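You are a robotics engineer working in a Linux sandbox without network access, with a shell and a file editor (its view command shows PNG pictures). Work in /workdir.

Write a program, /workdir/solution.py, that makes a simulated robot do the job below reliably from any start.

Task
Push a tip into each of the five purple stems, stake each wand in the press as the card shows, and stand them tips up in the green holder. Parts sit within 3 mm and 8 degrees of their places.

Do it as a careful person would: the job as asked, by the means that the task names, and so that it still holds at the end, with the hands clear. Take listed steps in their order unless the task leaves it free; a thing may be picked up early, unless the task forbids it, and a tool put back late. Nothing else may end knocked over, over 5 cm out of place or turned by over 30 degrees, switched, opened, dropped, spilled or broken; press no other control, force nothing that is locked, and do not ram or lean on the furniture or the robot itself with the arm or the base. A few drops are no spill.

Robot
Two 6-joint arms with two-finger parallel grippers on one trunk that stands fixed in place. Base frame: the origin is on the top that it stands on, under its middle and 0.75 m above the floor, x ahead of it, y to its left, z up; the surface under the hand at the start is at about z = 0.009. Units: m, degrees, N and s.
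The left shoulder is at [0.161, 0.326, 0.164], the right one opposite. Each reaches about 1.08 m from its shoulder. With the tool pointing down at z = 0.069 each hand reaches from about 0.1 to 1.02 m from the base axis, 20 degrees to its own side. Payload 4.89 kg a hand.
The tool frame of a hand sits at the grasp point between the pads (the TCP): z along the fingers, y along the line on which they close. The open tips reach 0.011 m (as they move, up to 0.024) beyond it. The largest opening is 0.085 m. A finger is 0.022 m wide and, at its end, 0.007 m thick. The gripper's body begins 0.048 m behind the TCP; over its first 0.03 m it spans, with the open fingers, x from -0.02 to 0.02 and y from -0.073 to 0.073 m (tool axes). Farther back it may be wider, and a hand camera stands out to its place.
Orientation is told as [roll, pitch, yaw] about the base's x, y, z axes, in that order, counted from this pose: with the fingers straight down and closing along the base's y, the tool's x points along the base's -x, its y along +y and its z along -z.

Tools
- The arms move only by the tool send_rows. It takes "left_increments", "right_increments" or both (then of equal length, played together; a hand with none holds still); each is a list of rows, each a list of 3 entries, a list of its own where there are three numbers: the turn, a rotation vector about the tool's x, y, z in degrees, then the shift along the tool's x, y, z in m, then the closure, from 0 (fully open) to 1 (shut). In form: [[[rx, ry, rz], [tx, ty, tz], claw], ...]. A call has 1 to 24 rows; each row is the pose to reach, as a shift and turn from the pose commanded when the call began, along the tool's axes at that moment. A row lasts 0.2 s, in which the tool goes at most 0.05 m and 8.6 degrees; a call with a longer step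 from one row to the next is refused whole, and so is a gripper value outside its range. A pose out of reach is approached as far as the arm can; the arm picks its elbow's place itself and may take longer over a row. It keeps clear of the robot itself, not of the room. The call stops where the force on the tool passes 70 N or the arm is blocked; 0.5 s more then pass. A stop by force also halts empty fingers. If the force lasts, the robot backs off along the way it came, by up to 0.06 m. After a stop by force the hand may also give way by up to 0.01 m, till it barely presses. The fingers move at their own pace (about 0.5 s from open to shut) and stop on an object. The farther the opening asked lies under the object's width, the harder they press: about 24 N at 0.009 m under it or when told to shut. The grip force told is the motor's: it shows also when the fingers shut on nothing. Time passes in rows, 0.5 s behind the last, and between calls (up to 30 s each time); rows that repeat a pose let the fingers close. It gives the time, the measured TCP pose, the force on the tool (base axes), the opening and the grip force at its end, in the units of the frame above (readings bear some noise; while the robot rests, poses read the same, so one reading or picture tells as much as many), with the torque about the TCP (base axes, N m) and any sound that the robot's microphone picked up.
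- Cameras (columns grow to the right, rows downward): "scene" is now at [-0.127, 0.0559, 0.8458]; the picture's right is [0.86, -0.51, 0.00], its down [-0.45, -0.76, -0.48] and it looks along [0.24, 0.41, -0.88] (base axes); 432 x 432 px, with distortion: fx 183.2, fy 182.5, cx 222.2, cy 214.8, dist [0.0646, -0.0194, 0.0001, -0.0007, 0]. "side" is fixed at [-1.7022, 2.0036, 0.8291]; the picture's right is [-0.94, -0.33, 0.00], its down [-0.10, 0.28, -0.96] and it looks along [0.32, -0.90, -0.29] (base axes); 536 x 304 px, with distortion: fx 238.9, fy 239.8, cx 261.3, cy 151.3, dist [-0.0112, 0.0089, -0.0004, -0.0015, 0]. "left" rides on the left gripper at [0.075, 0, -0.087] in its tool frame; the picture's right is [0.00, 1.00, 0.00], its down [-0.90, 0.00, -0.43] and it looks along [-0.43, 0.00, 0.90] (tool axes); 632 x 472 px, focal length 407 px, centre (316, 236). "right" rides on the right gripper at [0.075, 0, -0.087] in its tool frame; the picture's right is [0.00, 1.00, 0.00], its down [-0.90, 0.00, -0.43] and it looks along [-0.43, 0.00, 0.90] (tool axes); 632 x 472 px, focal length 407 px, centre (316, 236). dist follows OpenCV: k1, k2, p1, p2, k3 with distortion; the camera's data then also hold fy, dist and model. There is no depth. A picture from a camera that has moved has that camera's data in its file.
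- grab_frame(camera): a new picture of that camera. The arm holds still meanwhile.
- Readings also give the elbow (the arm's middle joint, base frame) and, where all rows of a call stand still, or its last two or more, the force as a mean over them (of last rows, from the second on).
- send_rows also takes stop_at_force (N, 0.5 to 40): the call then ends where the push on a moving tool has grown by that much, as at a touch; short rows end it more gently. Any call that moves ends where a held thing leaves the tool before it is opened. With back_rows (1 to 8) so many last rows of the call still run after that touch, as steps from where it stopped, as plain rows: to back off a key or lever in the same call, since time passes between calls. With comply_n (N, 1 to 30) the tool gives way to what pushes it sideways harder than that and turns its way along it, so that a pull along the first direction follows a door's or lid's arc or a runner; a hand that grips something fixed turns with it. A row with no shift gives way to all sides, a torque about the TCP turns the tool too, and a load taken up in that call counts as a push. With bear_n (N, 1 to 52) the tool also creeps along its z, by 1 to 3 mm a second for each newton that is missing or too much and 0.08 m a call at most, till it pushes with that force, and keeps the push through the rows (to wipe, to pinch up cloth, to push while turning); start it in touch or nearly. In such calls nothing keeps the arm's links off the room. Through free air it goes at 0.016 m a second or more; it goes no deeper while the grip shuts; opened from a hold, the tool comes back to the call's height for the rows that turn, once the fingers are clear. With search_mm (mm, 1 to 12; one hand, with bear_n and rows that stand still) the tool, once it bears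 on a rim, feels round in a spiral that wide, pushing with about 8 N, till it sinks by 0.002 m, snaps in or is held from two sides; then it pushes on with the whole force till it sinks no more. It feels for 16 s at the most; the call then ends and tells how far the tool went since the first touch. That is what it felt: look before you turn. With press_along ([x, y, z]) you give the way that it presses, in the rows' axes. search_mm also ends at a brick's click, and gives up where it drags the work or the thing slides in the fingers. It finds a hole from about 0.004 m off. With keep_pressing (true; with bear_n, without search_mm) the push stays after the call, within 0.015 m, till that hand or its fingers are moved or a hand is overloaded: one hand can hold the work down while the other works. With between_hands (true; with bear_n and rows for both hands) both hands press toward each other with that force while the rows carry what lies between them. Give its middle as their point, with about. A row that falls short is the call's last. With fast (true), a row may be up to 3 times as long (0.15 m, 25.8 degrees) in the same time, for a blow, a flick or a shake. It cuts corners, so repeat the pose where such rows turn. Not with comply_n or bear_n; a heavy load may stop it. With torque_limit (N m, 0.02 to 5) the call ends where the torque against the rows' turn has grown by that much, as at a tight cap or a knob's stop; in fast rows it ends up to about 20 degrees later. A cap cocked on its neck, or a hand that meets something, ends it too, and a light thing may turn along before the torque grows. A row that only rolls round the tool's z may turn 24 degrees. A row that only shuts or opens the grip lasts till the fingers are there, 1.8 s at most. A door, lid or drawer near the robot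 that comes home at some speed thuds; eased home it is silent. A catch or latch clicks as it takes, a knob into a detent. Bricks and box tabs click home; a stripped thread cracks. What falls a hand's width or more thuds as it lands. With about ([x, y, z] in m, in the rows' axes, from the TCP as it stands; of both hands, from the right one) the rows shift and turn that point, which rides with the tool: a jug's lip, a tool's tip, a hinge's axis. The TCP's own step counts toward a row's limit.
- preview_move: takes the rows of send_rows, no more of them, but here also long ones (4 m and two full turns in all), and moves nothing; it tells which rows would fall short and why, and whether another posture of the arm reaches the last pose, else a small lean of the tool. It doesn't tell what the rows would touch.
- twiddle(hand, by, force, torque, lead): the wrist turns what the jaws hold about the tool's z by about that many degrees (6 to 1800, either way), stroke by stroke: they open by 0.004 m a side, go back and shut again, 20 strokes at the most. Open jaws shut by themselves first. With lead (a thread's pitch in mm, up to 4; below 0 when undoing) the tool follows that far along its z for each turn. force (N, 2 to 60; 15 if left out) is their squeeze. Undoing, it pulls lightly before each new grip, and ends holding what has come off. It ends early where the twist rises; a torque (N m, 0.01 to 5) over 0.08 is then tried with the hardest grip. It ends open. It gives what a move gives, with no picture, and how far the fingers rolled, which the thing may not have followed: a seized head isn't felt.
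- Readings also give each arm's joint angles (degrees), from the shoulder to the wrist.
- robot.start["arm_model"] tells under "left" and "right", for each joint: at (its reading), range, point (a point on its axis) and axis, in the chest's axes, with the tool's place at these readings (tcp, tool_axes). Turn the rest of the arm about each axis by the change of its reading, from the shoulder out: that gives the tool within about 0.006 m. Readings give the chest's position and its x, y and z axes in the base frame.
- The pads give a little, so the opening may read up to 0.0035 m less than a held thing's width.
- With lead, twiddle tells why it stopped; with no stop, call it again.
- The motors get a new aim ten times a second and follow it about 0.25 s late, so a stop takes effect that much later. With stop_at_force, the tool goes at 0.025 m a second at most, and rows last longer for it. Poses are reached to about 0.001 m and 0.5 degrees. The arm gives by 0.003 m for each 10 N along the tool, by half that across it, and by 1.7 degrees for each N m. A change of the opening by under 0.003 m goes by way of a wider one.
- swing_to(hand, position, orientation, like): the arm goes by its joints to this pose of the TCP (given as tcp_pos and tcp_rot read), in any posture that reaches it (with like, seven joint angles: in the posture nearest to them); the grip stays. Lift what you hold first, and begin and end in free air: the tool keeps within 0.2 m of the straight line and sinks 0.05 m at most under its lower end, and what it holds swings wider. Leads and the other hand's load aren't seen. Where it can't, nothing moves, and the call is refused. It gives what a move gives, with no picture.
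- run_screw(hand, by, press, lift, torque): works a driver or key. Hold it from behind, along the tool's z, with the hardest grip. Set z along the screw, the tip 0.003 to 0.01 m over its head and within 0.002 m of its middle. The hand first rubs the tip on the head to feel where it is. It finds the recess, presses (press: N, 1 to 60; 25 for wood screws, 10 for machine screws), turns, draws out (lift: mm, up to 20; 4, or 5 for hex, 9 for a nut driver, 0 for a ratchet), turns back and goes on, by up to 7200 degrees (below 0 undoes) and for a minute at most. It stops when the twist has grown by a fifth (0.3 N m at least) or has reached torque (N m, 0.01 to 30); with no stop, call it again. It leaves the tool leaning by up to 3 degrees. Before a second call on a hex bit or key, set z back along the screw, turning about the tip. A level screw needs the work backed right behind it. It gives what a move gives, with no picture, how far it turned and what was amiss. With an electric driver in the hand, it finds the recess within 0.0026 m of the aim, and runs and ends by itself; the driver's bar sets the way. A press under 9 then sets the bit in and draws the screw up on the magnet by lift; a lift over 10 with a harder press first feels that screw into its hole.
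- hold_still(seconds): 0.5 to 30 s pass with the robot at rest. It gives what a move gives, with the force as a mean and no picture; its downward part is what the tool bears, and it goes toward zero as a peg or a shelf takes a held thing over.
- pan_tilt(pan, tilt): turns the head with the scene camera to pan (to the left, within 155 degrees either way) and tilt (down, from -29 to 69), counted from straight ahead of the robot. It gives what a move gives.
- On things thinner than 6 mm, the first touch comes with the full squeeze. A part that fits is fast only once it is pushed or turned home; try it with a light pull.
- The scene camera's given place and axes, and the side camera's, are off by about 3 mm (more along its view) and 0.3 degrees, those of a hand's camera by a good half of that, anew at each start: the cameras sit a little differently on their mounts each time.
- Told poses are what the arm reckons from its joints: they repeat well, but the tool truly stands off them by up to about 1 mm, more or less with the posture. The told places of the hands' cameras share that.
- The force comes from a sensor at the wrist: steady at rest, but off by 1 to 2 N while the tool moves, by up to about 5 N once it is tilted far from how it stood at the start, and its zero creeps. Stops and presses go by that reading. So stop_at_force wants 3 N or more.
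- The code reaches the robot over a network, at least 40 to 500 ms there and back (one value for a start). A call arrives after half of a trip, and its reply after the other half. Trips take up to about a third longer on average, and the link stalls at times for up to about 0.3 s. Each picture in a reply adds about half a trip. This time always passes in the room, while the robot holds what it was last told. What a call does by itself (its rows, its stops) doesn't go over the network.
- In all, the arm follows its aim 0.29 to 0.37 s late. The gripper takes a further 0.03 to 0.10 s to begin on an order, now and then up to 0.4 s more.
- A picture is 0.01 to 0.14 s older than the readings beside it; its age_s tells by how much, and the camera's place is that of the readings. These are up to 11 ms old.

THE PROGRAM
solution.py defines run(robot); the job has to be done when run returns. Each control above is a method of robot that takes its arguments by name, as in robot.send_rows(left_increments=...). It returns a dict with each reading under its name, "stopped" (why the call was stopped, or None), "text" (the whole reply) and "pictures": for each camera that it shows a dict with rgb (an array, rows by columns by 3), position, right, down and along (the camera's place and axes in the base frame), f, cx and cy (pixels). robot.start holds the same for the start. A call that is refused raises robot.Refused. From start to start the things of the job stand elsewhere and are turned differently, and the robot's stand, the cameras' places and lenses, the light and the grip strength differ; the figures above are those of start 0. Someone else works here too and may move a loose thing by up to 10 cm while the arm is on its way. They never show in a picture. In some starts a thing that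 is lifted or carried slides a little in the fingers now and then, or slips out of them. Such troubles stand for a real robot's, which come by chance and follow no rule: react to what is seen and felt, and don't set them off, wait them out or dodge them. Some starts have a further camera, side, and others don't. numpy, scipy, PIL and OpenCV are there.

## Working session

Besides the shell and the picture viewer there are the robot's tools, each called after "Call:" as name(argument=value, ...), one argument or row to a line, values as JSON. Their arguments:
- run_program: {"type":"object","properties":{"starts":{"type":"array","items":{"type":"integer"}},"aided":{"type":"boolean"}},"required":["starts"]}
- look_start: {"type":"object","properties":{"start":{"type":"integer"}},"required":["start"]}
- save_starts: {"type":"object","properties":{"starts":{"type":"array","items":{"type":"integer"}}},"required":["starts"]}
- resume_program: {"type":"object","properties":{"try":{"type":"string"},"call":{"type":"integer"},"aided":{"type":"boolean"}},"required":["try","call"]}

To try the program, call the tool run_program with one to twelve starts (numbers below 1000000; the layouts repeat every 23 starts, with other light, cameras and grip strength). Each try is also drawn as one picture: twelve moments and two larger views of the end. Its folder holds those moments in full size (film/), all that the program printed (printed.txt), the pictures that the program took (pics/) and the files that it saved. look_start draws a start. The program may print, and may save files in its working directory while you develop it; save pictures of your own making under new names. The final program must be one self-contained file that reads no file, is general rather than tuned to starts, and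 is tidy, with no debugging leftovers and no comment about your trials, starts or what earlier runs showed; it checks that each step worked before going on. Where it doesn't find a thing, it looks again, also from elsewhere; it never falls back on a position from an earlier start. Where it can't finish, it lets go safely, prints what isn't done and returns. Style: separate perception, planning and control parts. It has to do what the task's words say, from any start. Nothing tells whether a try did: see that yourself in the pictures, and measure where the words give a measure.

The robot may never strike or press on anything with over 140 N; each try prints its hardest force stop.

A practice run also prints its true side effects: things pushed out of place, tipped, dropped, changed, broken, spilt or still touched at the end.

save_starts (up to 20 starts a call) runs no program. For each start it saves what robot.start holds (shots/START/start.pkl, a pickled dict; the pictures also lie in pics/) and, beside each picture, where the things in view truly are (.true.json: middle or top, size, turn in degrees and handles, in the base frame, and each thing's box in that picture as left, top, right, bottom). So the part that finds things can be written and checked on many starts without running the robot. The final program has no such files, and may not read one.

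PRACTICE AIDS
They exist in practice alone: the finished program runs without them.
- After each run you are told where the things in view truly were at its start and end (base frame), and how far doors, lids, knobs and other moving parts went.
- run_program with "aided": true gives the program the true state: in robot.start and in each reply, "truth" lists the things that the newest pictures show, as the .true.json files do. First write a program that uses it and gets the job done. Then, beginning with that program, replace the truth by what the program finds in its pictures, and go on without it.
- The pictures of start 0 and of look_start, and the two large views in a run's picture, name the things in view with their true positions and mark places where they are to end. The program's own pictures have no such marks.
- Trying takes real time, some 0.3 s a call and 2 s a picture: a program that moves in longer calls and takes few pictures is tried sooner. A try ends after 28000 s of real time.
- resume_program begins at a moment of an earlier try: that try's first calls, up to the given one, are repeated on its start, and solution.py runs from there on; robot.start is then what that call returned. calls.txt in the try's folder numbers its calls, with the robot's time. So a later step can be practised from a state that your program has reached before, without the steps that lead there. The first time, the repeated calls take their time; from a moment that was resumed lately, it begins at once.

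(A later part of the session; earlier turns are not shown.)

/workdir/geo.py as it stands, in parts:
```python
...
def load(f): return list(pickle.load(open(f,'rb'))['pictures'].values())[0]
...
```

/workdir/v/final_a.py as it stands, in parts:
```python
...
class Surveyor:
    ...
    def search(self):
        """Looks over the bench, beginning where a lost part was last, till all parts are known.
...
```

Call:
run_program(
  starts=[100,101,102,103,104,105,106,107,108,109],
  aided=false,
)

```text
start 100: the program ran to its end; ended at 803 s after 367 calls; force stops 0; side effects: none; picture: runs/051_start100/film.png
truly, at the start (base frame, m): purple stem middle [0.198, 0.873, 0.027], turned 96.0 degrees; purple stem middle [0.225, 0.664, 0.027], turned 163.0 degrees; purple stem middle [0.151, 0.692, 0.027], turned -111.0 degrees; purple stem middle [0.157, 0.863, 0.027], turned 15.0 degrees; doe foot tip middle [0.226, 0.825, 0.028], turned 90.0 degrees; doe foot tip middle [0.268, 0.825, 0.028], turned 90.0 degrees; doe foot tip middle [0.31, 0.825, 0.028], turned 90.0 degrees; doe foot tip middle [0.352, 0.825, 0.028], turned 90.0 degrees; doe foot tip middle [0.394, 0.825, 0.028], turned 90.0 degrees; batch press air lever middle [0.486, 0.27, 0.044], turned to 0.0 degrees (shut 90.0, open 0.0)
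truly, at the end (base frame, m): purple stem middle [0.227, 0.185, 0.038], turned -16.0 degrees; purple stem middle [0.394, 0.185, 0.038], turned 124.0 degrees; purple stem middle [0.352, 0.185, 0.038], turned 95.0 degrees; purple stem middle [0.31, 0.185, 0.038], turned 105.0 degrees; purple stem middle [0.269, 0.185, 0.038], turned -93.0 degrees; doe foot tip middle [0.394, 0.185, 0.073], turned 45.0 degrees; doe foot tip middle [0.352, 0.185, 0.073], turned -53.0 degrees; doe foot tip middle [0.31, 0.185, 0.073], turned -5.0 degrees; doe foot tip middle [0.269, 0.185, 0.073], turned 6.0 degrees; doe foot tip middle [0.226, 0.185, 0.073], turned 8.0 degrees; batch press air lever middle [0.486, 0.27, 0.044], turned to 0.0 degrees (shut 90.0, open 0.0); batch press trigger middle [0.213, 0.473, 0.035], slid to -0.0 (shut 0.0, open 0.003)
truly, parts that move: batch press air lever turns from 90 (shut) to 0 (open) degrees: 0 at the start, 0 to 0 on the way, 0 at the end; light switch rocker turns from -7 (shut) to 7 (open) degrees: 7 at the start, 7 to 7 on the way, 7 at the end; second light switch rocker turns from -7 (shut) to 7 (open) degrees: 7 at the start, 7 to 7 on the way, 7 at the end; right staking pin slides from 0 (shut) to 6 (open) mm: -0 at the start, -0 to 5 on the way, -0 at the end; batch press trigger slides from 0 (shut) to 3 (open) mm: -0 at the start, -0 to 2.3 on the way, -0 at the end; left staking pin slides from 0 (shut) to 6 (open) mm: -0 at the start, -0 to 5.1 on the way, -0 at the end
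All five wands are staked and stand in the green holder.

start 101: the program ran to its end; ended at 874 s after 385 calls; force stops 0; side effects: none; picture: runs/051_start101/film.png
truly, at the start (base frame, m): purple stem middle [0.358, 0.639, 0.027], turned -144.0 degrees; purple stem middle [0.273, 0.831, 0.027], turned 32.0 degrees; purple stem middle [0.154, 0.699, 0.027], turned 117.0 degrees; purple stem middle [0.448, 0.78, 0.027], turned -158.0 degrees; purple stem middle [0.153, 0.774, 0.009], turned 89.0 degrees; doe foot tip middle [0.226, 0.775, 0.028], turned 90.0 degrees; doe foot tip middle [0.268, 0.775, 0.028], turned 90.0 degrees; doe foot tip middle [0.31, 0.775, 0.028], turned 90.0 degrees; doe foot tip middle [0.352, 0.775, 0.028], turned 90.0 degrees; doe foot tip middle [0.394, 0.775, 0.028], turned 90.0 degrees; batch press air lever middle [0.486, 0.22, 0.044], turned to 0.0 degrees (shut 90.0, open 0.0)
truly, at the end (base frame, m): purple stem middle [0.352, 0.135, 0.038], turned 91.0 degrees; purple stem middle [0.227, 0.135, 0.038], turned -92.0 degrees; purple stem middle [0.268, 0.135, 0.038], turned -34.0 degrees; purple stem middle [0.311, 0.135, 0.038], turned 123.0 degrees; purple stem middle [0.394, 0.135, 0.038], turned 147.0 degrees; doe foot tip middle [0.394, 0.135, 0.073], turned 91.0 degrees; doe foot tip middle [0.352, 0.135, 0.073], turned -51.0 degrees; doe foot tip middle [0.311, 0.135, 0.073], turned -5.0 degrees; doe foot tip middle [0.268, 0.135, 0.073], turned -40.0 degrees; doe foot tip middle [0.227, 0.135, 0.073], turned -18.0 degrees; batch press air lever middle [0.486, 0.22, 0.044], turned to 0.0 degrees (shut 90.0, open 0.0); batch press trigger middle [0.213, 0.423, 0.035], slid to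 -0.0 (shut 0.0, open 0.003)
truly, parts that move: batch press air lever turns from 90 (shut) to 0 (open) degrees: 0 at the start, 0 to 0 on the way, 0 at the end; light switch rocker turns from -7 (shut) to 7 (open) degrees: 7 at the start, 7 to 7 on the way, 7 at the end; second light switch rocker turns from -7 (shut) to 7 (open) degrees: 7 at the start, 7 to 7 on the way, 7 at the end; right staking pin slides from 0 (shut) to 6 (open) mm: -0 at the start, -0 to 5.3 on the way, -0 at the end; batch press trigger slides from 0 (shut) to 3 (open) mm: -0 at the start, -0 to 2.1 on the way, -0 at the end; left staking pin slides from 0 (shut) to 6 (open) mm: -0 at the start, -0 to 5.1 on the way, -0 at the end
Setback: the part slipped out of the fingers.
All five wands are staked and stand in the green holder.

start 102: the program ran to its end; ended at 1264 s after 470 calls; force stops 0; side effects: none; picture: runs/051_start102/film.png
truly, at the start (base frame, m): purple stem middle [0.433, 0.762, 0.009], turned 2.0 degrees; purple stem middle [0.291, 0.834, 0.027], turned 124.0 degrees; purple stem middle [0.212, 0.918, 0.027], turned 142.0 degrees; purple stem middle [0.286, 0.729, 0.027], turned -132.0 degrees; purple stem middle [0.174, 0.844, 0.027], turned -98.0 degrees; doe foot tip middle [0.268, 0.875, 0.028], turned 90.0 degrees; doe foot tip middle [0.31, 0.875, 0.028], turned 90.0 degrees; doe foot tip middle [0.352, 0.875, 0.028], turned 90.0 degrees; doe foot tip middle [0.394, 0.875, 0.028], turned 90.0 degrees; staking card middle [0.578, 0.734, 0.12], turned -92.0 degrees; light switch rocker middle [0.686, 0.814, 0.443], turned to 7.0 degrees (shut -7.0, open 7.0); second light switch rocker middle [0.686, 0.787, 0.443], turned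 to 7.0 degrees (shut -7.0, open 7.0); batch press air lever middle [0.486, 0.32, 0.044], turned to 0.0 degrees (shut 90.0, open 0.0)
truly, at the end (base frame, m): purple stem middle [0.309, 0.235, 0.038], turned -3.0 degrees; purple stem middle [0.269, 0.235, 0.038], turned 28.0 degrees; purple stem middle [0.352, 0.235, 0.038], turned -52.0 degrees; purple stem middle [0.227, 0.235, 0.038], turned 108.0 degrees; doe foot tip middle [0.352, 0.235, 0.073], turned -108.0 degrees; doe foot tip middle [0.31, 0.235, 0.073], turned 19.0 degrees; doe foot tip middle [0.269, 0.235, 0.073], turned -2.0 degrees; doe foot tip middle [0.227, 0.235, 0.073], turned -28.0 degrees; batch press air lever middle [0.486, 0.32, 0.044], turned to 0.0 degrees (shut 90.0, open 0.0); batch press trigger middle [0.213, 0.523, 0.035], slid to -0.0 (shut 0.0, open 0.003)
truly, parts that move: light switch rocker turns from -7 (shut) to 7 (open) degrees: 7 at the start, 7 to 7 on the way, 7 at the end; second light switch rocker turns from -7 (shut) to 7 (open) degrees: 7 at the start, 7 to 7 on the way, 7 at the end; batch press air lever turns from 90 (shut) to 0 (open) degrees: 0 at the start, 0 to 0 on the way, 0 at the end; batch press trigger slides from 0 (shut) to 3 (open) mm: -0 at the start, -0 to 2.6 on the way, -0 at the end; right staking pin slides from 0 (shut) to 6 (open) mm: -0 at the start, -0 to 4.9 on the way, -0 at the end; left staking pin slides from 0 (shut) to 6 (open) mm: -0 at the start, -0 to 5.2 on the way, -0 at the end
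Setback: the part slipped out of the fingers.
Setback: no grip reaches a part.
Setback: the part slipped out of the fingers.
Setback: no grip reaches a part.
Setback: the part slipped out of the fingers.
Setback: the arm was blocked.
Setback: no grip reaches a part.
Setback: no grip reaches a part.
Setback: no grip reaches a part.
Not done: of five stems, 1 lack a tip, 1 aren't staked and 1 don't stand in the green holder.

start 103: the program ran to its end; ended at 2276 s after 913 calls; force stops 0; side effects: none; picture: runs/051_start103/film.png
truly, at the start (base frame, m): purple stem middle [0.195, 0.374, 0.009], turned -8.0 degrees; purple stem middle [0.445, 0.275, 0.027], turned -45.0 degrees; batch press air lever middle [0.486, -0.13, 0.044], turned to 0.0 degrees (shut 90.0, open 0.0); staking card middle [0.594, 0.295, 0.12], turned -90.0 degrees; batch press trigger middle [0.213, 0.073, 0.035], slid to -0.0 (shut 0.0, open 0.003); second light switch rocker middle [0.686, 0.337, 0.443], turned to 7.0 degrees (shut -7.0, open 7.0); light switch rocker middle [0.686, 0.364, 0.443], turned to 7.0 degrees (shut -7.0, open 7.0)
truly, at the end (base frame, m): purple stem middle [0.352, -0.215, 0.038], turned 164.0 degrees; purple stem middle [0.31, -0.215, 0.038], turned -75.0 degrees; purple stem middle [0.226, -0.215, 0.038], turned -77.0 degrees; purple stem middle [0.268, -0.215, 0.038], turned -73.0 degrees; doe foot tip middle [0.352, -0.215, 0.073], turned -15.0 degrees; doe foot tip middle [0.31, -0.215, 0.073], turned 30.0 degrees; doe foot tip middle [0.268, -0.215, 0.073], turned -57.0 degrees; doe foot tip middle [0.226, -0.215, 0.073], turned 0.0 degrees; batch press air lever middle [0.486, -0.13, 0.044], turned to 0.0 degrees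 (shut 90.0, open 0.0); batch press trigger middle [0.213, 0.073, 0.035], slid to -0.0 (shut 0.0, open 0.003)
truly, parts that move: batch press air lever turns from 90 (shut) to 0 (open) degrees: 0 at the start, 0 to 0 on the way, 0 at the end; batch press trigger slides from 0 (shut) to 3 (open) mm: -0 at the start, -0 to 2 on the way, -0 at the end; second light switch rocker turns from -7 (shut) to 7 (open) degrees: 7 at the start, 7 to 7 on the way, 7 at the end; light switch rocker turns from -7 (shut) to 7 (open) degrees: 7 at the start, 7 to 7 on the way, 7 at the end; left staking pin slides from 0 (shut) to 6 (open) mm: -0 at the start, -0 to 5 on the way, -0 at the end; right staking pin slides from 0 (shut) to 6 (open) mm: -0 at the start, -0 to 4.9 on the way, -0 at the end
Setback: no grip reaches a part.
Setback: a stem isn't where it should be.
Setback: the part slipped out of the fingers.
Setback: the tip doesn't meet the stop.
Setback: the tip doesn't meet the stop.
Setback: the tip doesn't meet the stop.
Setback: the tip doesn't meet the stop.
Setback: the tip doesn't meet the stop.
Setback: the tip doesn't meet the stop.
Setback: the tip doesn't meet the stop.
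Setback: the part slipped out of the fingers.
Not done: of five stems, 0 lack a tip, 1 aren't staked and 1 don't stand in the green holder.

start 104: the program ran to its end; ended at 1960 s after 733 calls; force stops 0; side effects: none; picture: runs/051_start104/film.png
truly, at the start (base frame, m): purple stem middle [0.462, 0.726, 0.027], turned 14.0 degrees; purple stem middle [0.406, 0.682, 0.027], turned -141.0 degrees; batch press air lever middle [0.486, 0.27, 0.044], turned to 0.0 degrees (shut 90.0, open 0.0); staking card middle [0.594, 0.695, 0.12], turned -90.0 degrees; second light switch rocker middle [0.686, 0.736, 0.443], turned to 7.0 degrees (shut -7.0, open 7.0)
truly, at the end (base frame, m): purple stem middle [0.352, 0.185, 0.038], turned -51.0 degrees; purple stem middle [0.31, 0.186, 0.038], turned -39.0 degrees; purple stem middle [0.268, 0.185, 0.038], turned -74.0 degrees; purple stem middle [0.226, 0.186, 0.038], turned 180.0 degrees; doe foot tip middle [0.352, 0.185, 0.073], turned -66.0 degrees; doe foot tip middle [0.31, 0.186, 0.073], turned 24.0 degrees; doe foot tip middle [0.268, 0.185, 0.073], turned -15.0 degrees; doe foot tip middle [0.226, 0.186, 0.073], turned -49.0 degrees; batch press air lever middle [0.486, 0.27, 0.044], turned to 0.0 degrees (shut 90.0, open 0.0); batch press trigger middle [0.213, 0.473, 0.035], slid to -0.0 (shut 0.0, open 0.003)
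truly, parts that move: batch press air lever turns from 90 (shut) to 0 (open) degrees: 0 at the start, 0 to 0 on the way, 0 at the end; second light switch rocker turns from -7 (shut) to 7 (open) degrees: 7 at the start, 7 to 7 on the way, 7 at the end; light switch rocker turns from -7 (shut) to 7 (open) degrees: 7 at the start, 7 to 7 on the way, 7 at the end; left staking pin slides from 0 (shut) to 6 (open) mm: -0 at the start, -0 to 5.2 on the way, -0 at the end; batch press trigger slides from 0 (shut) to 3 (open) mm: -0 at the start, -0 to 2.1 on the way, -0 at the end; right staking pin slides from 0 (shut) to 6 (open) mm: -0 at the start, -0 to 4.7 on the way, -0 at the end
Setback: the part slipped out of the fingers.
Setback: the part slipped out of the fingers.
Setback: the part slipped out of the fingers.
Setback: the fingers didn't get the part.
Setback: the part slipped out of the fingers.
Not done: of five stems, 1 lack a tip, 1 aren't staked and 1 don't stand in the green holder.

start 105: the program ran to its end; ended at 701 s after 379 calls; force stops 0; side effects: none; picture: runs/051_start105/film.png
truly, at the start (base frame, m): purple stem middle [0.473, 0.745, 0.027], turned 176.0 degrees; purple stem middle [0.385, 0.723, 0.027], turned 105.0 degrees; purple stem middle [0.399, 0.662, 0.027], turned -157.0 degrees; purple stem middle [0.163, 0.725, 0.027], turned -177.0 degrees; purple stem middle [0.128, 0.774, 0.027], turned 151.0 degrees; doe foot tip middle [0.226, 0.825, 0.028], turned 90.0 degrees; doe foot tip middle [0.268, 0.825, 0.028], turned 90.0 degrees; doe foot tip middle [0.31, 0.825, 0.028], turned 90.0 degrees; doe foot tip middle [0.352, 0.825, 0.028], turned 90.0 degrees; doe foot tip middle [0.394, 0.825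, 0.028], turned 90.0 degrees; batch press air lever middle [0.486, 0.27, 0.044], turned to 0.0 degrees (shut 90.0, open 0.0)
truly, at the end (base frame, m): purple stem middle [0.394, 0.185, 0.038], turned -167.0 degrees; purple stem middle [0.226, 0.185, 0.038], turned -21.0 degrees; purple stem middle [0.352, 0.185, 0.038], turned 92.0 degrees; purple stem middle [0.268, 0.185, 0.038], turned 67.0 degrees; purple stem middle [0.31, 0.185, 0.038], turned 31.0 degrees; doe foot tip middle [0.394, 0.185, 0.073], turned 70.0 degrees; doe foot tip middle [0.352, 0.185, 0.073], turned -51.0 degrees; doe foot tip middle [0.31, 0.185, 0.073], turned -7.0 degrees; doe foot tip middle [0.267, 0.185, 0.073], turned 3.0 degrees; doe foot tip middle [0.226, 0.185, 0.073], turned -39.0 degrees; batch press air lever middle [0.486, 0.27, 0.044], turned to 0.0 degrees (shut 90.0, open 0.0); batch press trigger middle [0.213, 0.473, 0.035], slid to -0.0 (shut 0.0, open 0.003)
truly, parts that move: batch press air lever turns from 90 (shut) to 0 (open) degrees: 0 at the start, 0 to 0 on the way, 0 at the end; second light switch rocker turns from -7 (shut) to 7 (open) degrees: 7 at the start, 7 to 7 on the way, 7 at the end; light switch rocker turns from -7 (shut) to 7 (open) degrees: 7 at the start, 7 to 7 on the way, 7 at the end; right staking pin slides from 0 (shut) to 6 (open) mm: -0 at the start, -0 to 4.6 on the way, -0 at the end; batch press trigger slides from 0 (shut) to 3 (open) mm: -0 at the start, -0 to 2.6 on the way, -0 at the end; left staking pin slides from 0 (shut) to 6 (open) mm: -0 at the start, -0 to 5.3 on the way, -0 at the end
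All five wands are staked and stand in the green holder.

start 106: the program ran to its end; ended at 1298 s after 560 calls; force stops 0; side effects: none; picture: runs/051_start106/film.png
truly, at the start (base frame, m): purple stem middle [0.273, 0.859, 0.027], turned -163.0 degrees; purple stem middle [0.468, 0.864, 0.027], turned -140.0 degrees; purple stem middle [0.43, 0.85, 0.027], turned 38.0 degrees; purple stem middle [0.367, 0.716, 0.027], turned -15.0 degrees; purple stem middle [0.288, 0.704, 0.027], turned -35.0 degrees; doe foot tip middle [0.226, 0.825, 0.028], turned 90.0 degrees; doe foot tip middle [0.268, 0.825, 0.028], turned 90.0 degrees; doe foot tip middle [0.31, 0.825, 0.028], turned 90.0 degrees; doe foot tip middle [0.352, 0.825, 0.028], turned 90.0 degrees; doe foot tip middle [0.394, 0.825, 0.028], turned 90.0 degrees; batch press air lever middle [0.486, 0.27, 0.044], turned to 0.0 degrees (shut 90.0, open 0.0)
truly, at the end (base frame, m): purple stem middle [0.352, 0.185, 0.038], turned 99.0 degrees; purple stem middle [0.226, 0.184, 0.038], turned 177.0 degrees; purple stem middle [0.31, 0.185, 0.038], turned -58.0 degrees; purple stem middle [0.268, 0.185, 0.038], turned -76.0 degrees; purple stem middle [0.395, 0.185, 0.038], turned -48.0 degrees; doe foot tip middle [0.395, 0.185, 0.073], turned 63.0 degrees; doe foot tip middle [0.226, 0.184, 0.073], turned -49.0 degrees; doe foot tip middle [0.352, 0.185, 0.073], turned -4.0 degrees; doe foot tip middle [0.31, 0.185, 0.073], turned -20.0 degrees; doe foot tip middle [0.268, 0.185, 0.073], turned 31.0 degrees; batch press air lever middle [0.486, 0.27, 0.044], turned to 0.0 degrees (shut 90.0, open 0.0); batch press trigger middle [0.213, 0.473, 0.035], slid to -0.0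 (shut 0.0, open 0.003)
truly, parts that move: batch press air lever turns from 90 (shut) to 0 (open) degrees: 0 at the start, 0 to 0 on the way, 0 at the end; batch press trigger slides from 0 (shut) to 3 (open) mm: -0 at the start, -0 to 2.3 on the way, -0 at the end; second light switch rocker turns from -7 (shut) to 7 (open) degrees: 7 at the start, 7 to 7 on the way, 7 at the end; light switch rocker turns from -7 (shut) to 7 (open) degrees: 7 at the start, 7 to 7 on the way, 7 at the end; left staking pin slides from 0 (shut) to 6 (open) mm: -0 at the start, -0 to 5.1 on the way, -0 at the end; right staking pin slides from 0 (shut) to 6 (open) mm: -0 at the start, -0 to 5.2 on the way, -0 at the end
Setback: the part has slid in the fingers.
Setback: the fingers met something on their way.
All five wands are staked and stand in the green holder.

start 107: the program ran to its end; ended at 1447 s after 685 calls; force stops 0; side effects: none; picture: runs/051_start107/film.png
truly, at the start (base frame, m): purple stem middle [0.178, 0.303, 0.027], turned 62.0 degrees; purple stem middle [0.316, 0.395, 0.027], turned -85.0 degrees; purple stem middle [0.474, 0.345, 0.009], turned -65.0 degrees; purple stem middle [0.309, 0.281, 0.027], turned 3.0 degrees; purple stem middle [0.446, 0.308, 0.027], turned -77.0 degrees; doe foot tip middle [0.394, 0.425, 0.028], turned 90.0 degrees; batch press air lever middle [0.486, -0.13, 0.044], turned to 0.0 degrees (shut 90.0, open 0.0); batch press trigger middle [0.213, 0.073, 0.035], slid to -0.0 (shut 0.0, open 0.003); staking card middle [0.589, 0.301, 0.12], turned -88.0 degrees; second light switch rocker middle [0.686, 0.337, 0.443], turned to 7.0 degrees (shut -7.0, open 7.0)
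truly, at the end (base frame, m): purple stem middle [0.352, -0.215, 0.038], turned -16.0 degrees; purple stem middle [0.31, -0.215, 0.038], turned -150.0 degrees; purple stem middle [0.394, -0.215, 0.038], turned -122.0 degrees; purple stem middle [0.268, -0.215, 0.038], turned -55.0 degrees; purple stem middle [0.227, -0.215, 0.038], turned -128.0 degrees; doe foot tip middle [0.394, -0.215, 0.073], turned -122.0 degrees; doe foot tip middle [0.352, -0.215, 0.073], turned -3.0 degrees; doe foot tip middle [0.31, -0.215, 0.073], turned 10.0 degrees; doe foot tip middle [0.268, -0.215, 0.073], turned 5.0 degrees; doe foot tip middle [0.227, -0.215, 0.073], turned 9.0 degrees; batch press air lever middle [0.486, -0.13, 0.044], turned to 0.0 degrees (shut 90.0, open 0.0); batch press trigger middle [0.213, 0.073, 0.035], slid to -0.0 (shut 0.0, open 0.003)
truly, parts that move: batch press air lever turns from 90 (shut) to 0 (open) degrees: 0 at the start, 0 to 0 on the way, 0 at the end; batch press trigger slides from 0 (shut) to 3 (open) mm: -0 at the start, -0 to 3 on the way, -0 at the end; second light switch rocker turns from -7 (shut) to 7 (open) degrees: 7 at the start, 7 to 7 on the way, 7 at the end; light switch rocker turns from -7 (shut) to 7 (open) degrees: 7 at the start, 7 to 7 on the way, 7 at the end; right staking pin slides from 0 (shut) to 6 (open) mm: -0 at the start, -0 to 6 on the way, -0 at the end; left staking pin slides from 0 (shut) to 6 (open) mm: -0 at the start, -0 to 6 on the way, -0 at the end
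Setback: a stem isn't where it should be.
Setback: the tip doesn't meet the stop.
Setback: the tip doesn't meet the stop.
Setback: the cap doesn't go into the hole.
Setback: the part has slid in the fingers.
All five wands are staked and stand in the green holder.

start 108: the program ran to its end; ended at 1266 s after 542 calls; force stops 0; side effects: none; picture: runs/051_start108/film.png
truly, at the start (base frame, m): purple stem middle [0.477, 0.767, 0.009], turned 91.0 degrees; purple stem middle [0.358, 0.68, 0.027], turned -166.0 degrees; batch press air lever middle [0.486, 0.27, 0.044], turned to 0.0 degrees (shut 90.0, open 0.0); staking card middle [0.597, 0.7, 0.12], turned -90.0 degrees; second light switch rocker middle [0.686, 0.736, 0.443], turned to 7.0 degrees (shut -7.0, open 7.0); light switch rocker middle [0.686, 0.764, 0.443], turned to 7.0 degrees (shut -7.0, open 7.0)
truly, at the end (base frame, m): purple stem middle [0.352, 0.185, 0.038], turned 100.0 degrees; purple stem middle [0.311, 0.185, 0.038], turned 33.0 degrees; purple stem middle [0.268, 0.185, 0.038], turned 120.0 degrees; purple stem middle [0.395, 0.185, 0.038], turned -53.0 degrees; purple stem middle [0.226, 0.185, 0.038], turned -57.0 degrees; doe foot tip middle [0.395, 0.185, 0.073], turned 71.0 degrees; doe foot tip middle [0.352, 0.185, 0.073], turned -15.0 degrees; doe foot tip middle [0.311, 0.185, 0.073], turned 4.0 degrees; doe foot tip middle [0.267, 0.185, 0.073], turned 14.0 degrees; doe foot tip middle [0.226, 0.185, 0.073], turned 9.0 degrees; batch press air lever middle [0.486, 0.27, 0.044], turned to 0.0 degrees (shut 90.0, open 0.0); batch press trigger middle [0.213, 0.473, 0.035], slid to -0.0 (shut 0.0, open 0.003)
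truly, parts that move: batch press air lever turns from 90 (shut) to 0 (open) degrees: 0 at the start, 0 to 0 on the way, 0 at the end; second light switch rocker turns from -7 (shut) to 7 (open) degrees: 7 at the start, 7 to 7 on the way, 7 at the end; light switch rocker turns from -7 (shut) to 7 (open) degrees: 7 at the start, 7 to 7 on the way, 7 at the end; left staking pin slides from 0 (shut) to 6 (open) mm: -0 at the start, -0 to 4.9 on the way, -0 at the end; batch press trigger slides from 0 (shut) to 3 (open) mm: -0 at the start, -0 to 2.2 on the way, -0 at the end; right staking pin slides from 0 (shut) to 6 (open) mm: -0 at the start, -0 to 5.2 on the way, -0 at the end
Setback: the fingers met something on their way.
Setback: a stem isn't where it should be.
All five wands are staked and stand in the green holder.

start 109: the program ran to its end; ended at 701 s after 372 calls; force stops 0; side effects: none; picture: runs/051_start109/film.png
truly, at the start (base frame, m): purple stem middle [0.461, 0.613, 0.027], turned -146.0 degrees; purple stem middle [0.451, 0.784, 0.027], turned -153.0 degrees; purple stem middle [0.289, 0.566, 0.027], turned -168.0 degrees; batch press air lever middle [0.486, 0.17, 0.044], turned to 0.0 degrees (shut 90.0, open 0.0); staking card middle [0.602, 0.59, 0.12], turned -90.0 degrees; second light switch rocker middle [0.686, 0.637, 0.443], turned to 7.0 degrees (shut -7.0, open 7.0); light switch rocker middle [0.686, 0.664, 0.443], turned to 7.0 degrees (shut -7.0, open 7.0)
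truly, at the end (base frame, m): purple stem middle [0.268, 0.085, 0.038], turned 144.0 degrees; purple stem middle [0.31, 0.085, 0.038], turned 141.0 degrees; purple stem middle [0.394, 0.085, 0.038], turned 169.0 degrees; purple stem middle [0.352, 0.085, 0.038], turned 40.0 degrees; purple stem middle [0.226, 0.085, 0.038], turned -106.0 degrees; doe foot tip middle [0.394, 0.085, 0.073], turned -92.0 degrees; doe foot tip middle [0.352, 0.085, 0.073], turned -81.0 degrees; doe foot tip middle [0.31, 0.085, 0.073], turned 2.0 degrees; doe foot tip middle [0.268, 0.085, 0.073], turned 0.0 degrees; doe foot tip middle [0.226, 0.085, 0.073], turned -30.0 degrees; batch press air lever middle [0.486, 0.17, 0.044], turned to 0.0 degrees (shut 90.0, open 0.0); batch press trigger middle [0.213, 0.373, 0.035], slid to -0.0 (shut 0.0, open 0.003)
truly, parts that move: batch press air lever turns from 90 (shut) to 0 (open) degrees: 0 at the start, 0 to 0 on the way, 0 at the end; second light switch rocker turns from -7 (shut) to 7 (open) degrees: 7 at the start, 7 to 7 on the way, 7 at the end; light switch rocker turns from -7 (shut) to 7 (open) degrees: 7 at the start, 7 to 7 on the way, 7 at the end; right staking pin slides from 0 (shut) to 6 (open) mm: -0 at the start, -0 to 5.1 on the way, -0 at the end; batch press trigger slides from 0 (shut) to 3 (open) mm: -0 at the start, -0 to 2.6 on the way, -0 at the end; left staking pin slides from 0 (shut) to 6 (open) mm: -0 at the start, -0 to 5 on the way, -0 at the end
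All five wands are staked and stand in the green holder.
```

```bash
cd /workdir
d=runs/051_start103; ls $d; ls $d/pics | head -5; ls $d/pics | wc -l; head -12 $d/calls.txt | cut -c1-300; cat $d/printed.txt; f=$(ls $d/pics/*.json | sed -n 10p); echo $f; cat $f | head -c 700
```

```text
calls.txt
film
film.png
pics
printed.txt
solution.py
000_left.json
000_left.png
000_right.json
000_right.png
000_scene.json
336
1 5.7 s send_rows
2 6.8 s send_rows
3 7.2 s grab_frame
4 16.2 s send_rows
5 22.0 s send_rows
6 24.0 s send_rows
7 24.4 s grab_frame
8 30.4 s send_rows
9 30.7 s grab_frame
10 34.4 s send_rows
11 34.7 s grab_frame
12 38.4 s send_rows
Setback: no grip reaches a part.
Setback: a stem isn't where it should be.
Setback: the part slipped out of the fingers.
Setback: the tip doesn't meet the stop.
Setback: the tip doesn't meet the stop.
Setback: the tip doesn't meet the stop.
Setback: the tip doesn't meet the stop.
Setback: the tip doesn't meet the stop.
Setback: the tip doesn't meet the stop.
Setback: the tip doesn't meet the stop.
Setback: the part slipped out of the fingers.
Not done: of five stems, 0 lack a tip, 1 aren't staked and 1 don't stand in the green holder.
runs/051_start103/pics/022_left.json
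{"position": [0.3978, 0.3752, 0.2646], "right": [0.0047, -1.0, -0.0002], "down": [-0.9062, -0.0043, 0.4229], "along": [-0.4229, -0.0018, -0.9062], "f": 407.0, "cx": 316.0, "cy": 236.0, "age_s": 0.022}
```

View /workdir/runs/051_start103/film.png

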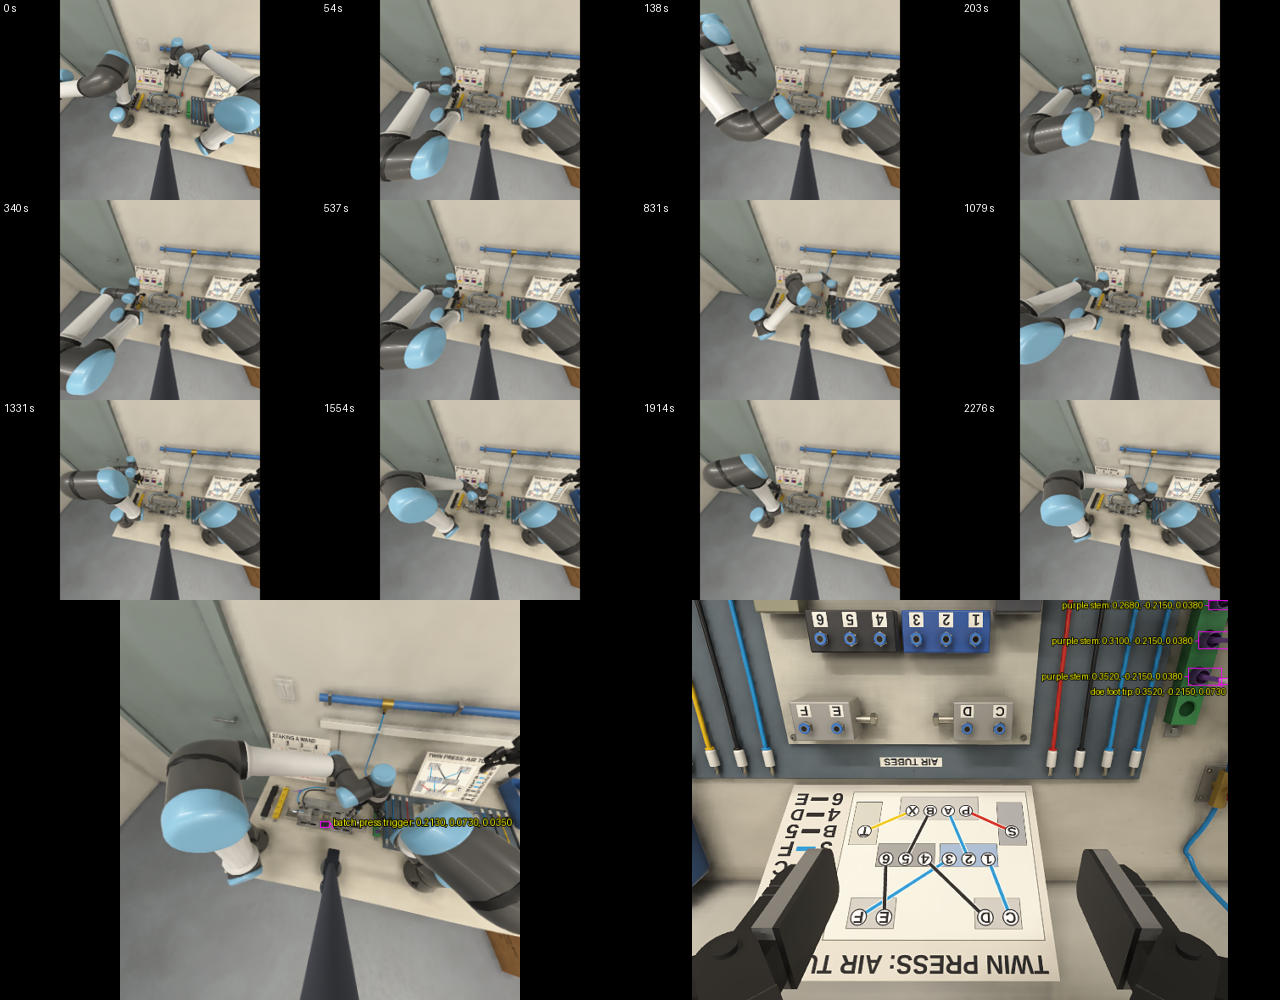

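```bash
cd /workdir; cat > pl.py <<'E'
# list pictures of a final run: tool position in station frame
import glob,json,sys,numpy as np,re
from scipy.spatial.transform import Rotation as R
Y0={**{k:.07 for k in(2,5,11,15)},**{k:.37 for k in(4,7,17)},**{k:.42 for k in(1,3,6,9,18,21)},10:.52}
def pics(d):
    y0=Y0.get(int(d.split('start')[1])%23,.47);G=[l.split() for l in open(d+'/calls.txt') if 'grab' in l]
    M=R.from_euler('y',-25.5,degrees=True).as_matrix()@R.from_euler('z',90,degrees=True).as_matrix()
    for f in sorted(glob.glob(d+'/pics/*_left.json'))[1:]:
        j=json.load(open(f));C=np.c_[j['right'],j['down'],j['along']];T=C@M.T;p=j['position']-T@[.075,0,-.087]+T[:,2]*.024-[.25,y0,0]
        n=int(re.search(r'(\d+)_left',f)[1]);yield n,f,(p*1000).round().astype(int),np.degrees(np.arccos(-T[2,2])),G[n-1][:2] if n<=len(G) else ''
if __name__=='__main__':
    a,b=(int(x) for x in sys.argv[2:4]) if len(sys.argv)>2 else (0,999)
    print('; '.join('%d(c%s) %d,%d,%d/%d'%(n,g and g[0],*p,t) for n,f,p,t,g in pics(sys.argv[1]) if a<=n<=b))
E
python3 pl.py runs/051_start103; grep -c grab runs/051_start103/calls.txt; cat mont.py
```

```text
164
import sys,cv2,numpy as np,pickle
# usage: mont.py out cols scale rot files...
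out,cols,sc,rot=sys.argv[1],int(sys.argv[2]),float(sys.argv[3]),int(sys.argv[4])
ims=[]
for f in sys.argv[5:]:
    if f.endswith('.pkl'):
        im=list(pickle.load(open(f,'rb'))['pictures'].values())[0]['rgb'][:,:,::-1]
    else: im=cv2.imread(f)
    if rot: im=im[::-1,::-1]
    im=cv2.resize(np.ascontiguousarray(im),None,fx=sc,fy=sc,interpolation=cv2.INTER_CUBIC if sc>1 else cv2.INTER_AREA)
    cv2.putText(im,f.split('/')[-1][:-4],(4,16),0,0.55,(0,255,255),2)
    ims.append(im)
h=max(i.shape[0] for i in ims);w=max(i.shape[1] for i in ims)
ims=[np.pad(i,((0,h-i.shape[0]),(0,w-i.shape[1]),(0,0))) for i in ims]
while len(ims)%cols: ims.append(ims[0]*0)
cv2.imwrite(out,np.vstack([np.hstack(ims[i:i+cols]) for i in range(0,len(ims),cols)]))/workdir/pl.py:10: RuntimeWarning: invalid value encountered in arccos
  n=int(re.search(r'(\d+)_left',f)[1]);yield n,f,(p*1000).round().astype(int),np.degrees(np.arccos(-T[2,2])),G[n-1][:2] if n<=len(G) else ''
Traceback (most recent call last):
  File "/workdir/pl.py", line 13, in <module>
    print('; '.join('%d(c%s) %d,%d,%d/%d'%(n,g and g[0],*p,t) for n,f,p,t,g in pics(sys.argv[1]) if a<=n<=b))
          ~~~~~~~~~^^^^^^^^^^^^^^^^^^^^^^^^^^^^^^^^^^^^^^^^^^^^^^^^^^^^^^^^^^^^^^^^^^^^^^^^^^^^^^^^^^^^^^^^^
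  File "/workdir/pl.py", line 13, in <genexpr>
    print('; '.join('%d(c%s) %d,%d,%d/%d'%(n,g and g[0],*p,t) for n,f,p,t,g in pics(sys.argv[1]) if a<=n<=b))
                    ~~~~~~~~~~~~~~~~~~~~~^~~~~~~~~~~~~~~~~~~~
ValueError: cannot convert float NaN to integer
```

```bash
cd /workdir; sed -i 's/np.arccos(-T\[2,2\])/np.arccos(min(1,-T[2,2]))/; s/%d(c%s) %d,%d,%d\/%d/%d:c%s %d,%d,%d\/%d/' pl.py; python3 pl.py runs/051_start103 7 112; echo; python3 pl.py runs/051_start107 28 112
```

```text
10:c26 64,-261,107/0; 13:c34 31,305,180/0; 15:c38 56,303,100/3; 18:c46 34,324,168/10; 22:c61 74,305,153/0; 25:c74 54,275,153/0; 28:c88 50,227,118/10; 32:c106 53,264,112/4; 36:c117 53,196,112/4; 39:c135 85,369,151/0; 43:c168 54,403,113/4; 47:c230 53,335,112/4; 50:c264 -57,218,152/0; 52:c277 -81,179,105/14; 56:c296 -63,469,166/14; 60:c320 -19,301,166/14; 63:c359 189,227,119/10; 67:c382 194,264,113/4; 71:c399 193,195,112/4; 75:c409 88,201,81/14; 82:c438 19,284,70/15; 87:c473 19,284,93/14; 90:c480 195,204,81/0; 97:c530 61,284,70/0; 103:c558 60,285,94/0; 106:c581 215,394,81/0; 112:c615 103,284,71/0

28:c120 230,278,49/0; 29:c136 230,278,49/0; 45:c271 207,319,118/10; 49:c288 232,343,113/4; 53:c317 188,290,112/4; 59:c332 198,361,53/35; 68:c373 -23,284,70/54; 74:c402 -23,284,93/54; 78:c416 -72,233,81/14; 85:c468 18,285,70/14; 90:c502 18,284,93/14; 93:c514 66,324,82/14; 99:c577 60,285,70/14; 106:c609 60,284,94/14; 109:c627 60,210,81/0
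```

```bash
cd /workdir; sed -i "s/'%d:c%s %d,%d,%d\/%d'%(n,g and g\[0\],\*p,t)/'%d:%d,%d,%d\/%d'%(n,*p,t)/" pl.py; python3 pl.py runs/051_start103 200 760; echo; python3 pl.py runs/051_start107 200 700
```

```text
202:-21,284,93/44; 213:-23,284,100/19; 231:19,285,98/10; 248:61,285,98/9; 269:104,285,98/0; 285:146,285,97/0; 298:142,279,76/69; 305:-32,14,90/21; 307:-32,14,60/21; 319:-28,14,83/21; 321:-30,13,86/30; 328:-26,-286,54/59; 336:-27,-286,78/59; 339:102,279,76/70; 346:-31,15,91/22; 349:-31,15,60/22; 362:-29,14,84/21; 364:-30,15,86/29; 372:16,-286,54/59; 402:12,-286,77/59; 405:58,279,76/70; 413:-31,14,90/21; 415:-32,14,60/21; 427:-30,14,83/22; 429:-35,12,89/34; 436:60,-286,52/55; 442:61,-286,75/54; 445:17,278,76/69; 447:49,279,79/69; 449:27,314,90/69; 451:28,319,49/69; 455:16,293,119/10; 457:1,290,117/5; 459:47,308,113/4; 464:33,285,68/5; 472:60,219,119/10; 475:64,256,113/4; 479:64,188,113/4; 482:25,230,81/15; 488:145,284,70/14; 493:145,285,94/14; 496:142,279,76/69; 504:-31,14,91/21; 506:-32,14,60/21; 524:198,286,118/10; 526:229,270,113/4; 528:164,294,113/4; 532:202,260,55/45; 538:146,286,70/44; 548:145,287,94/44; 552:141,277,76/70; 560:-32,14,91/21; 562:-32,14,60/21; 581:198,303,118/10; 583:164,294,112/4; 585:229,318,112/4; 589:198,258,54/34; 596:145,284,70/54; 601:145,284,92/54; 605:142,278,77/70; 612:-32,14,90/22; 614:-32,14,59/21; 633:208,288,119/10; 636:232,313,112/4; 639:188,260,112/4; 643:198,260,55/45; 650:145,286,70/44; 660:145,286,93/44; 664:141,277,76/70; 671:-31,14,91/21; 673:-32,14,59/21; 693:208,299,118/10; 695:189,329,113/4; 698:233,276,113/4; 702:204,258,55/44; 708:145,286,70/44; 721:145,286,92/44; 725:141,277,76/69; 732:-32,15,91/21; 734:-32,14,60/21; 754:210,294,118/10; 757:213,328,112/4; 760:214,260,112/4

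203:102,284,98/0; 220:144,284,98/0; 232:142,278,76/69; 239:-32,14,91/22; 242:-32,14,59/22; 257:-28,15,84/22; 260:-30,13,86/30; 267:-26,-286,54/60; 275:-27,-286,77/60; 278:100,279,75/70; 286:-32,14,90/21; 288:-32,14,59/21; 303:-28,14,84/21; 305:-30,13,87/30; 313:16,-286,54/60; 318:15,-285,77/60; 322:58,278,75/70; 329:-31,14,91/21; 331:-31,14,59/21; 347:-29,14,85/22; 349:-35,13,89/34; 357:61,-286,52/55; 362:60,-286,76/55; 365:17,278,76/70; 367:49,279,78/70; 369:27,315,89/70; 371:28,319,48/70; 376:26,290,118/10; 378:13,301,116/5; 381:51,266,112/4; 384:27,284,71/11; 385:27,284,71/11; 399:-147,87,118/10; 401:-181,79,112/4; 403:-116,102,112/4; 407:-166,78,52/19; 408:-166,78,52/19; 421:-136,79,118/10; 423:-132,113,112/4; 427:-132,44,112/4; 432:-181,79,54/44; 439:145,286,69/45; 448:145,285,93/45; 452:142,277,75/70; 454:116,294,79/70; 456:174,278,79/70; 458:152,313,89/70; 467:-32,14,90/22; 469:-32,14,59/22; 487:198,286,118/10; 489:229,270,113/4; 492:164,294,112/4; 495:214,258,54/35; 502:145,285,70/55; 521:145,283,92/55; 525:143,278,77/70; 532:-31,15,91/22; 534:-32,14,60/22; 554:197,303,118/10; 556:164,294,113/4; 558:228,318,112/4; 561:201,254,53/34; 568:144,285,70/54; 610:-121,96,118/10; 612:-108,126,113/4; 615:-117,61,112/4; 618:-128,102,81/0; 625:144,285,70/0; 634:-124,115,118/10; 637:-97,140,112/4; 640:-141,87,113/4; 644:-130,127,65/65; 650:-32,14,92/25; 652:-32,14,61/25; 665:-27,14,84/25; 667:-37,12,91/40; 674:103,-286,53/49; 680:103,-286,75/49; 685:-25,284,92/14; 692:144,284,70/14; 697:143,284,93/14
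```

```bash
cd /workdir; d=runs/051_start107/pics; e=runs/051_start103/pics; python3 mont.py m.png 3 0.8 0 $d/322_left.png $d/365_left.png $d/376_left.png $d/452_left.png $d/469_left.png $d/652_left.png $e/445_left.png $e/455_left.png $e/506_left.png
```

```text
(no output)
```

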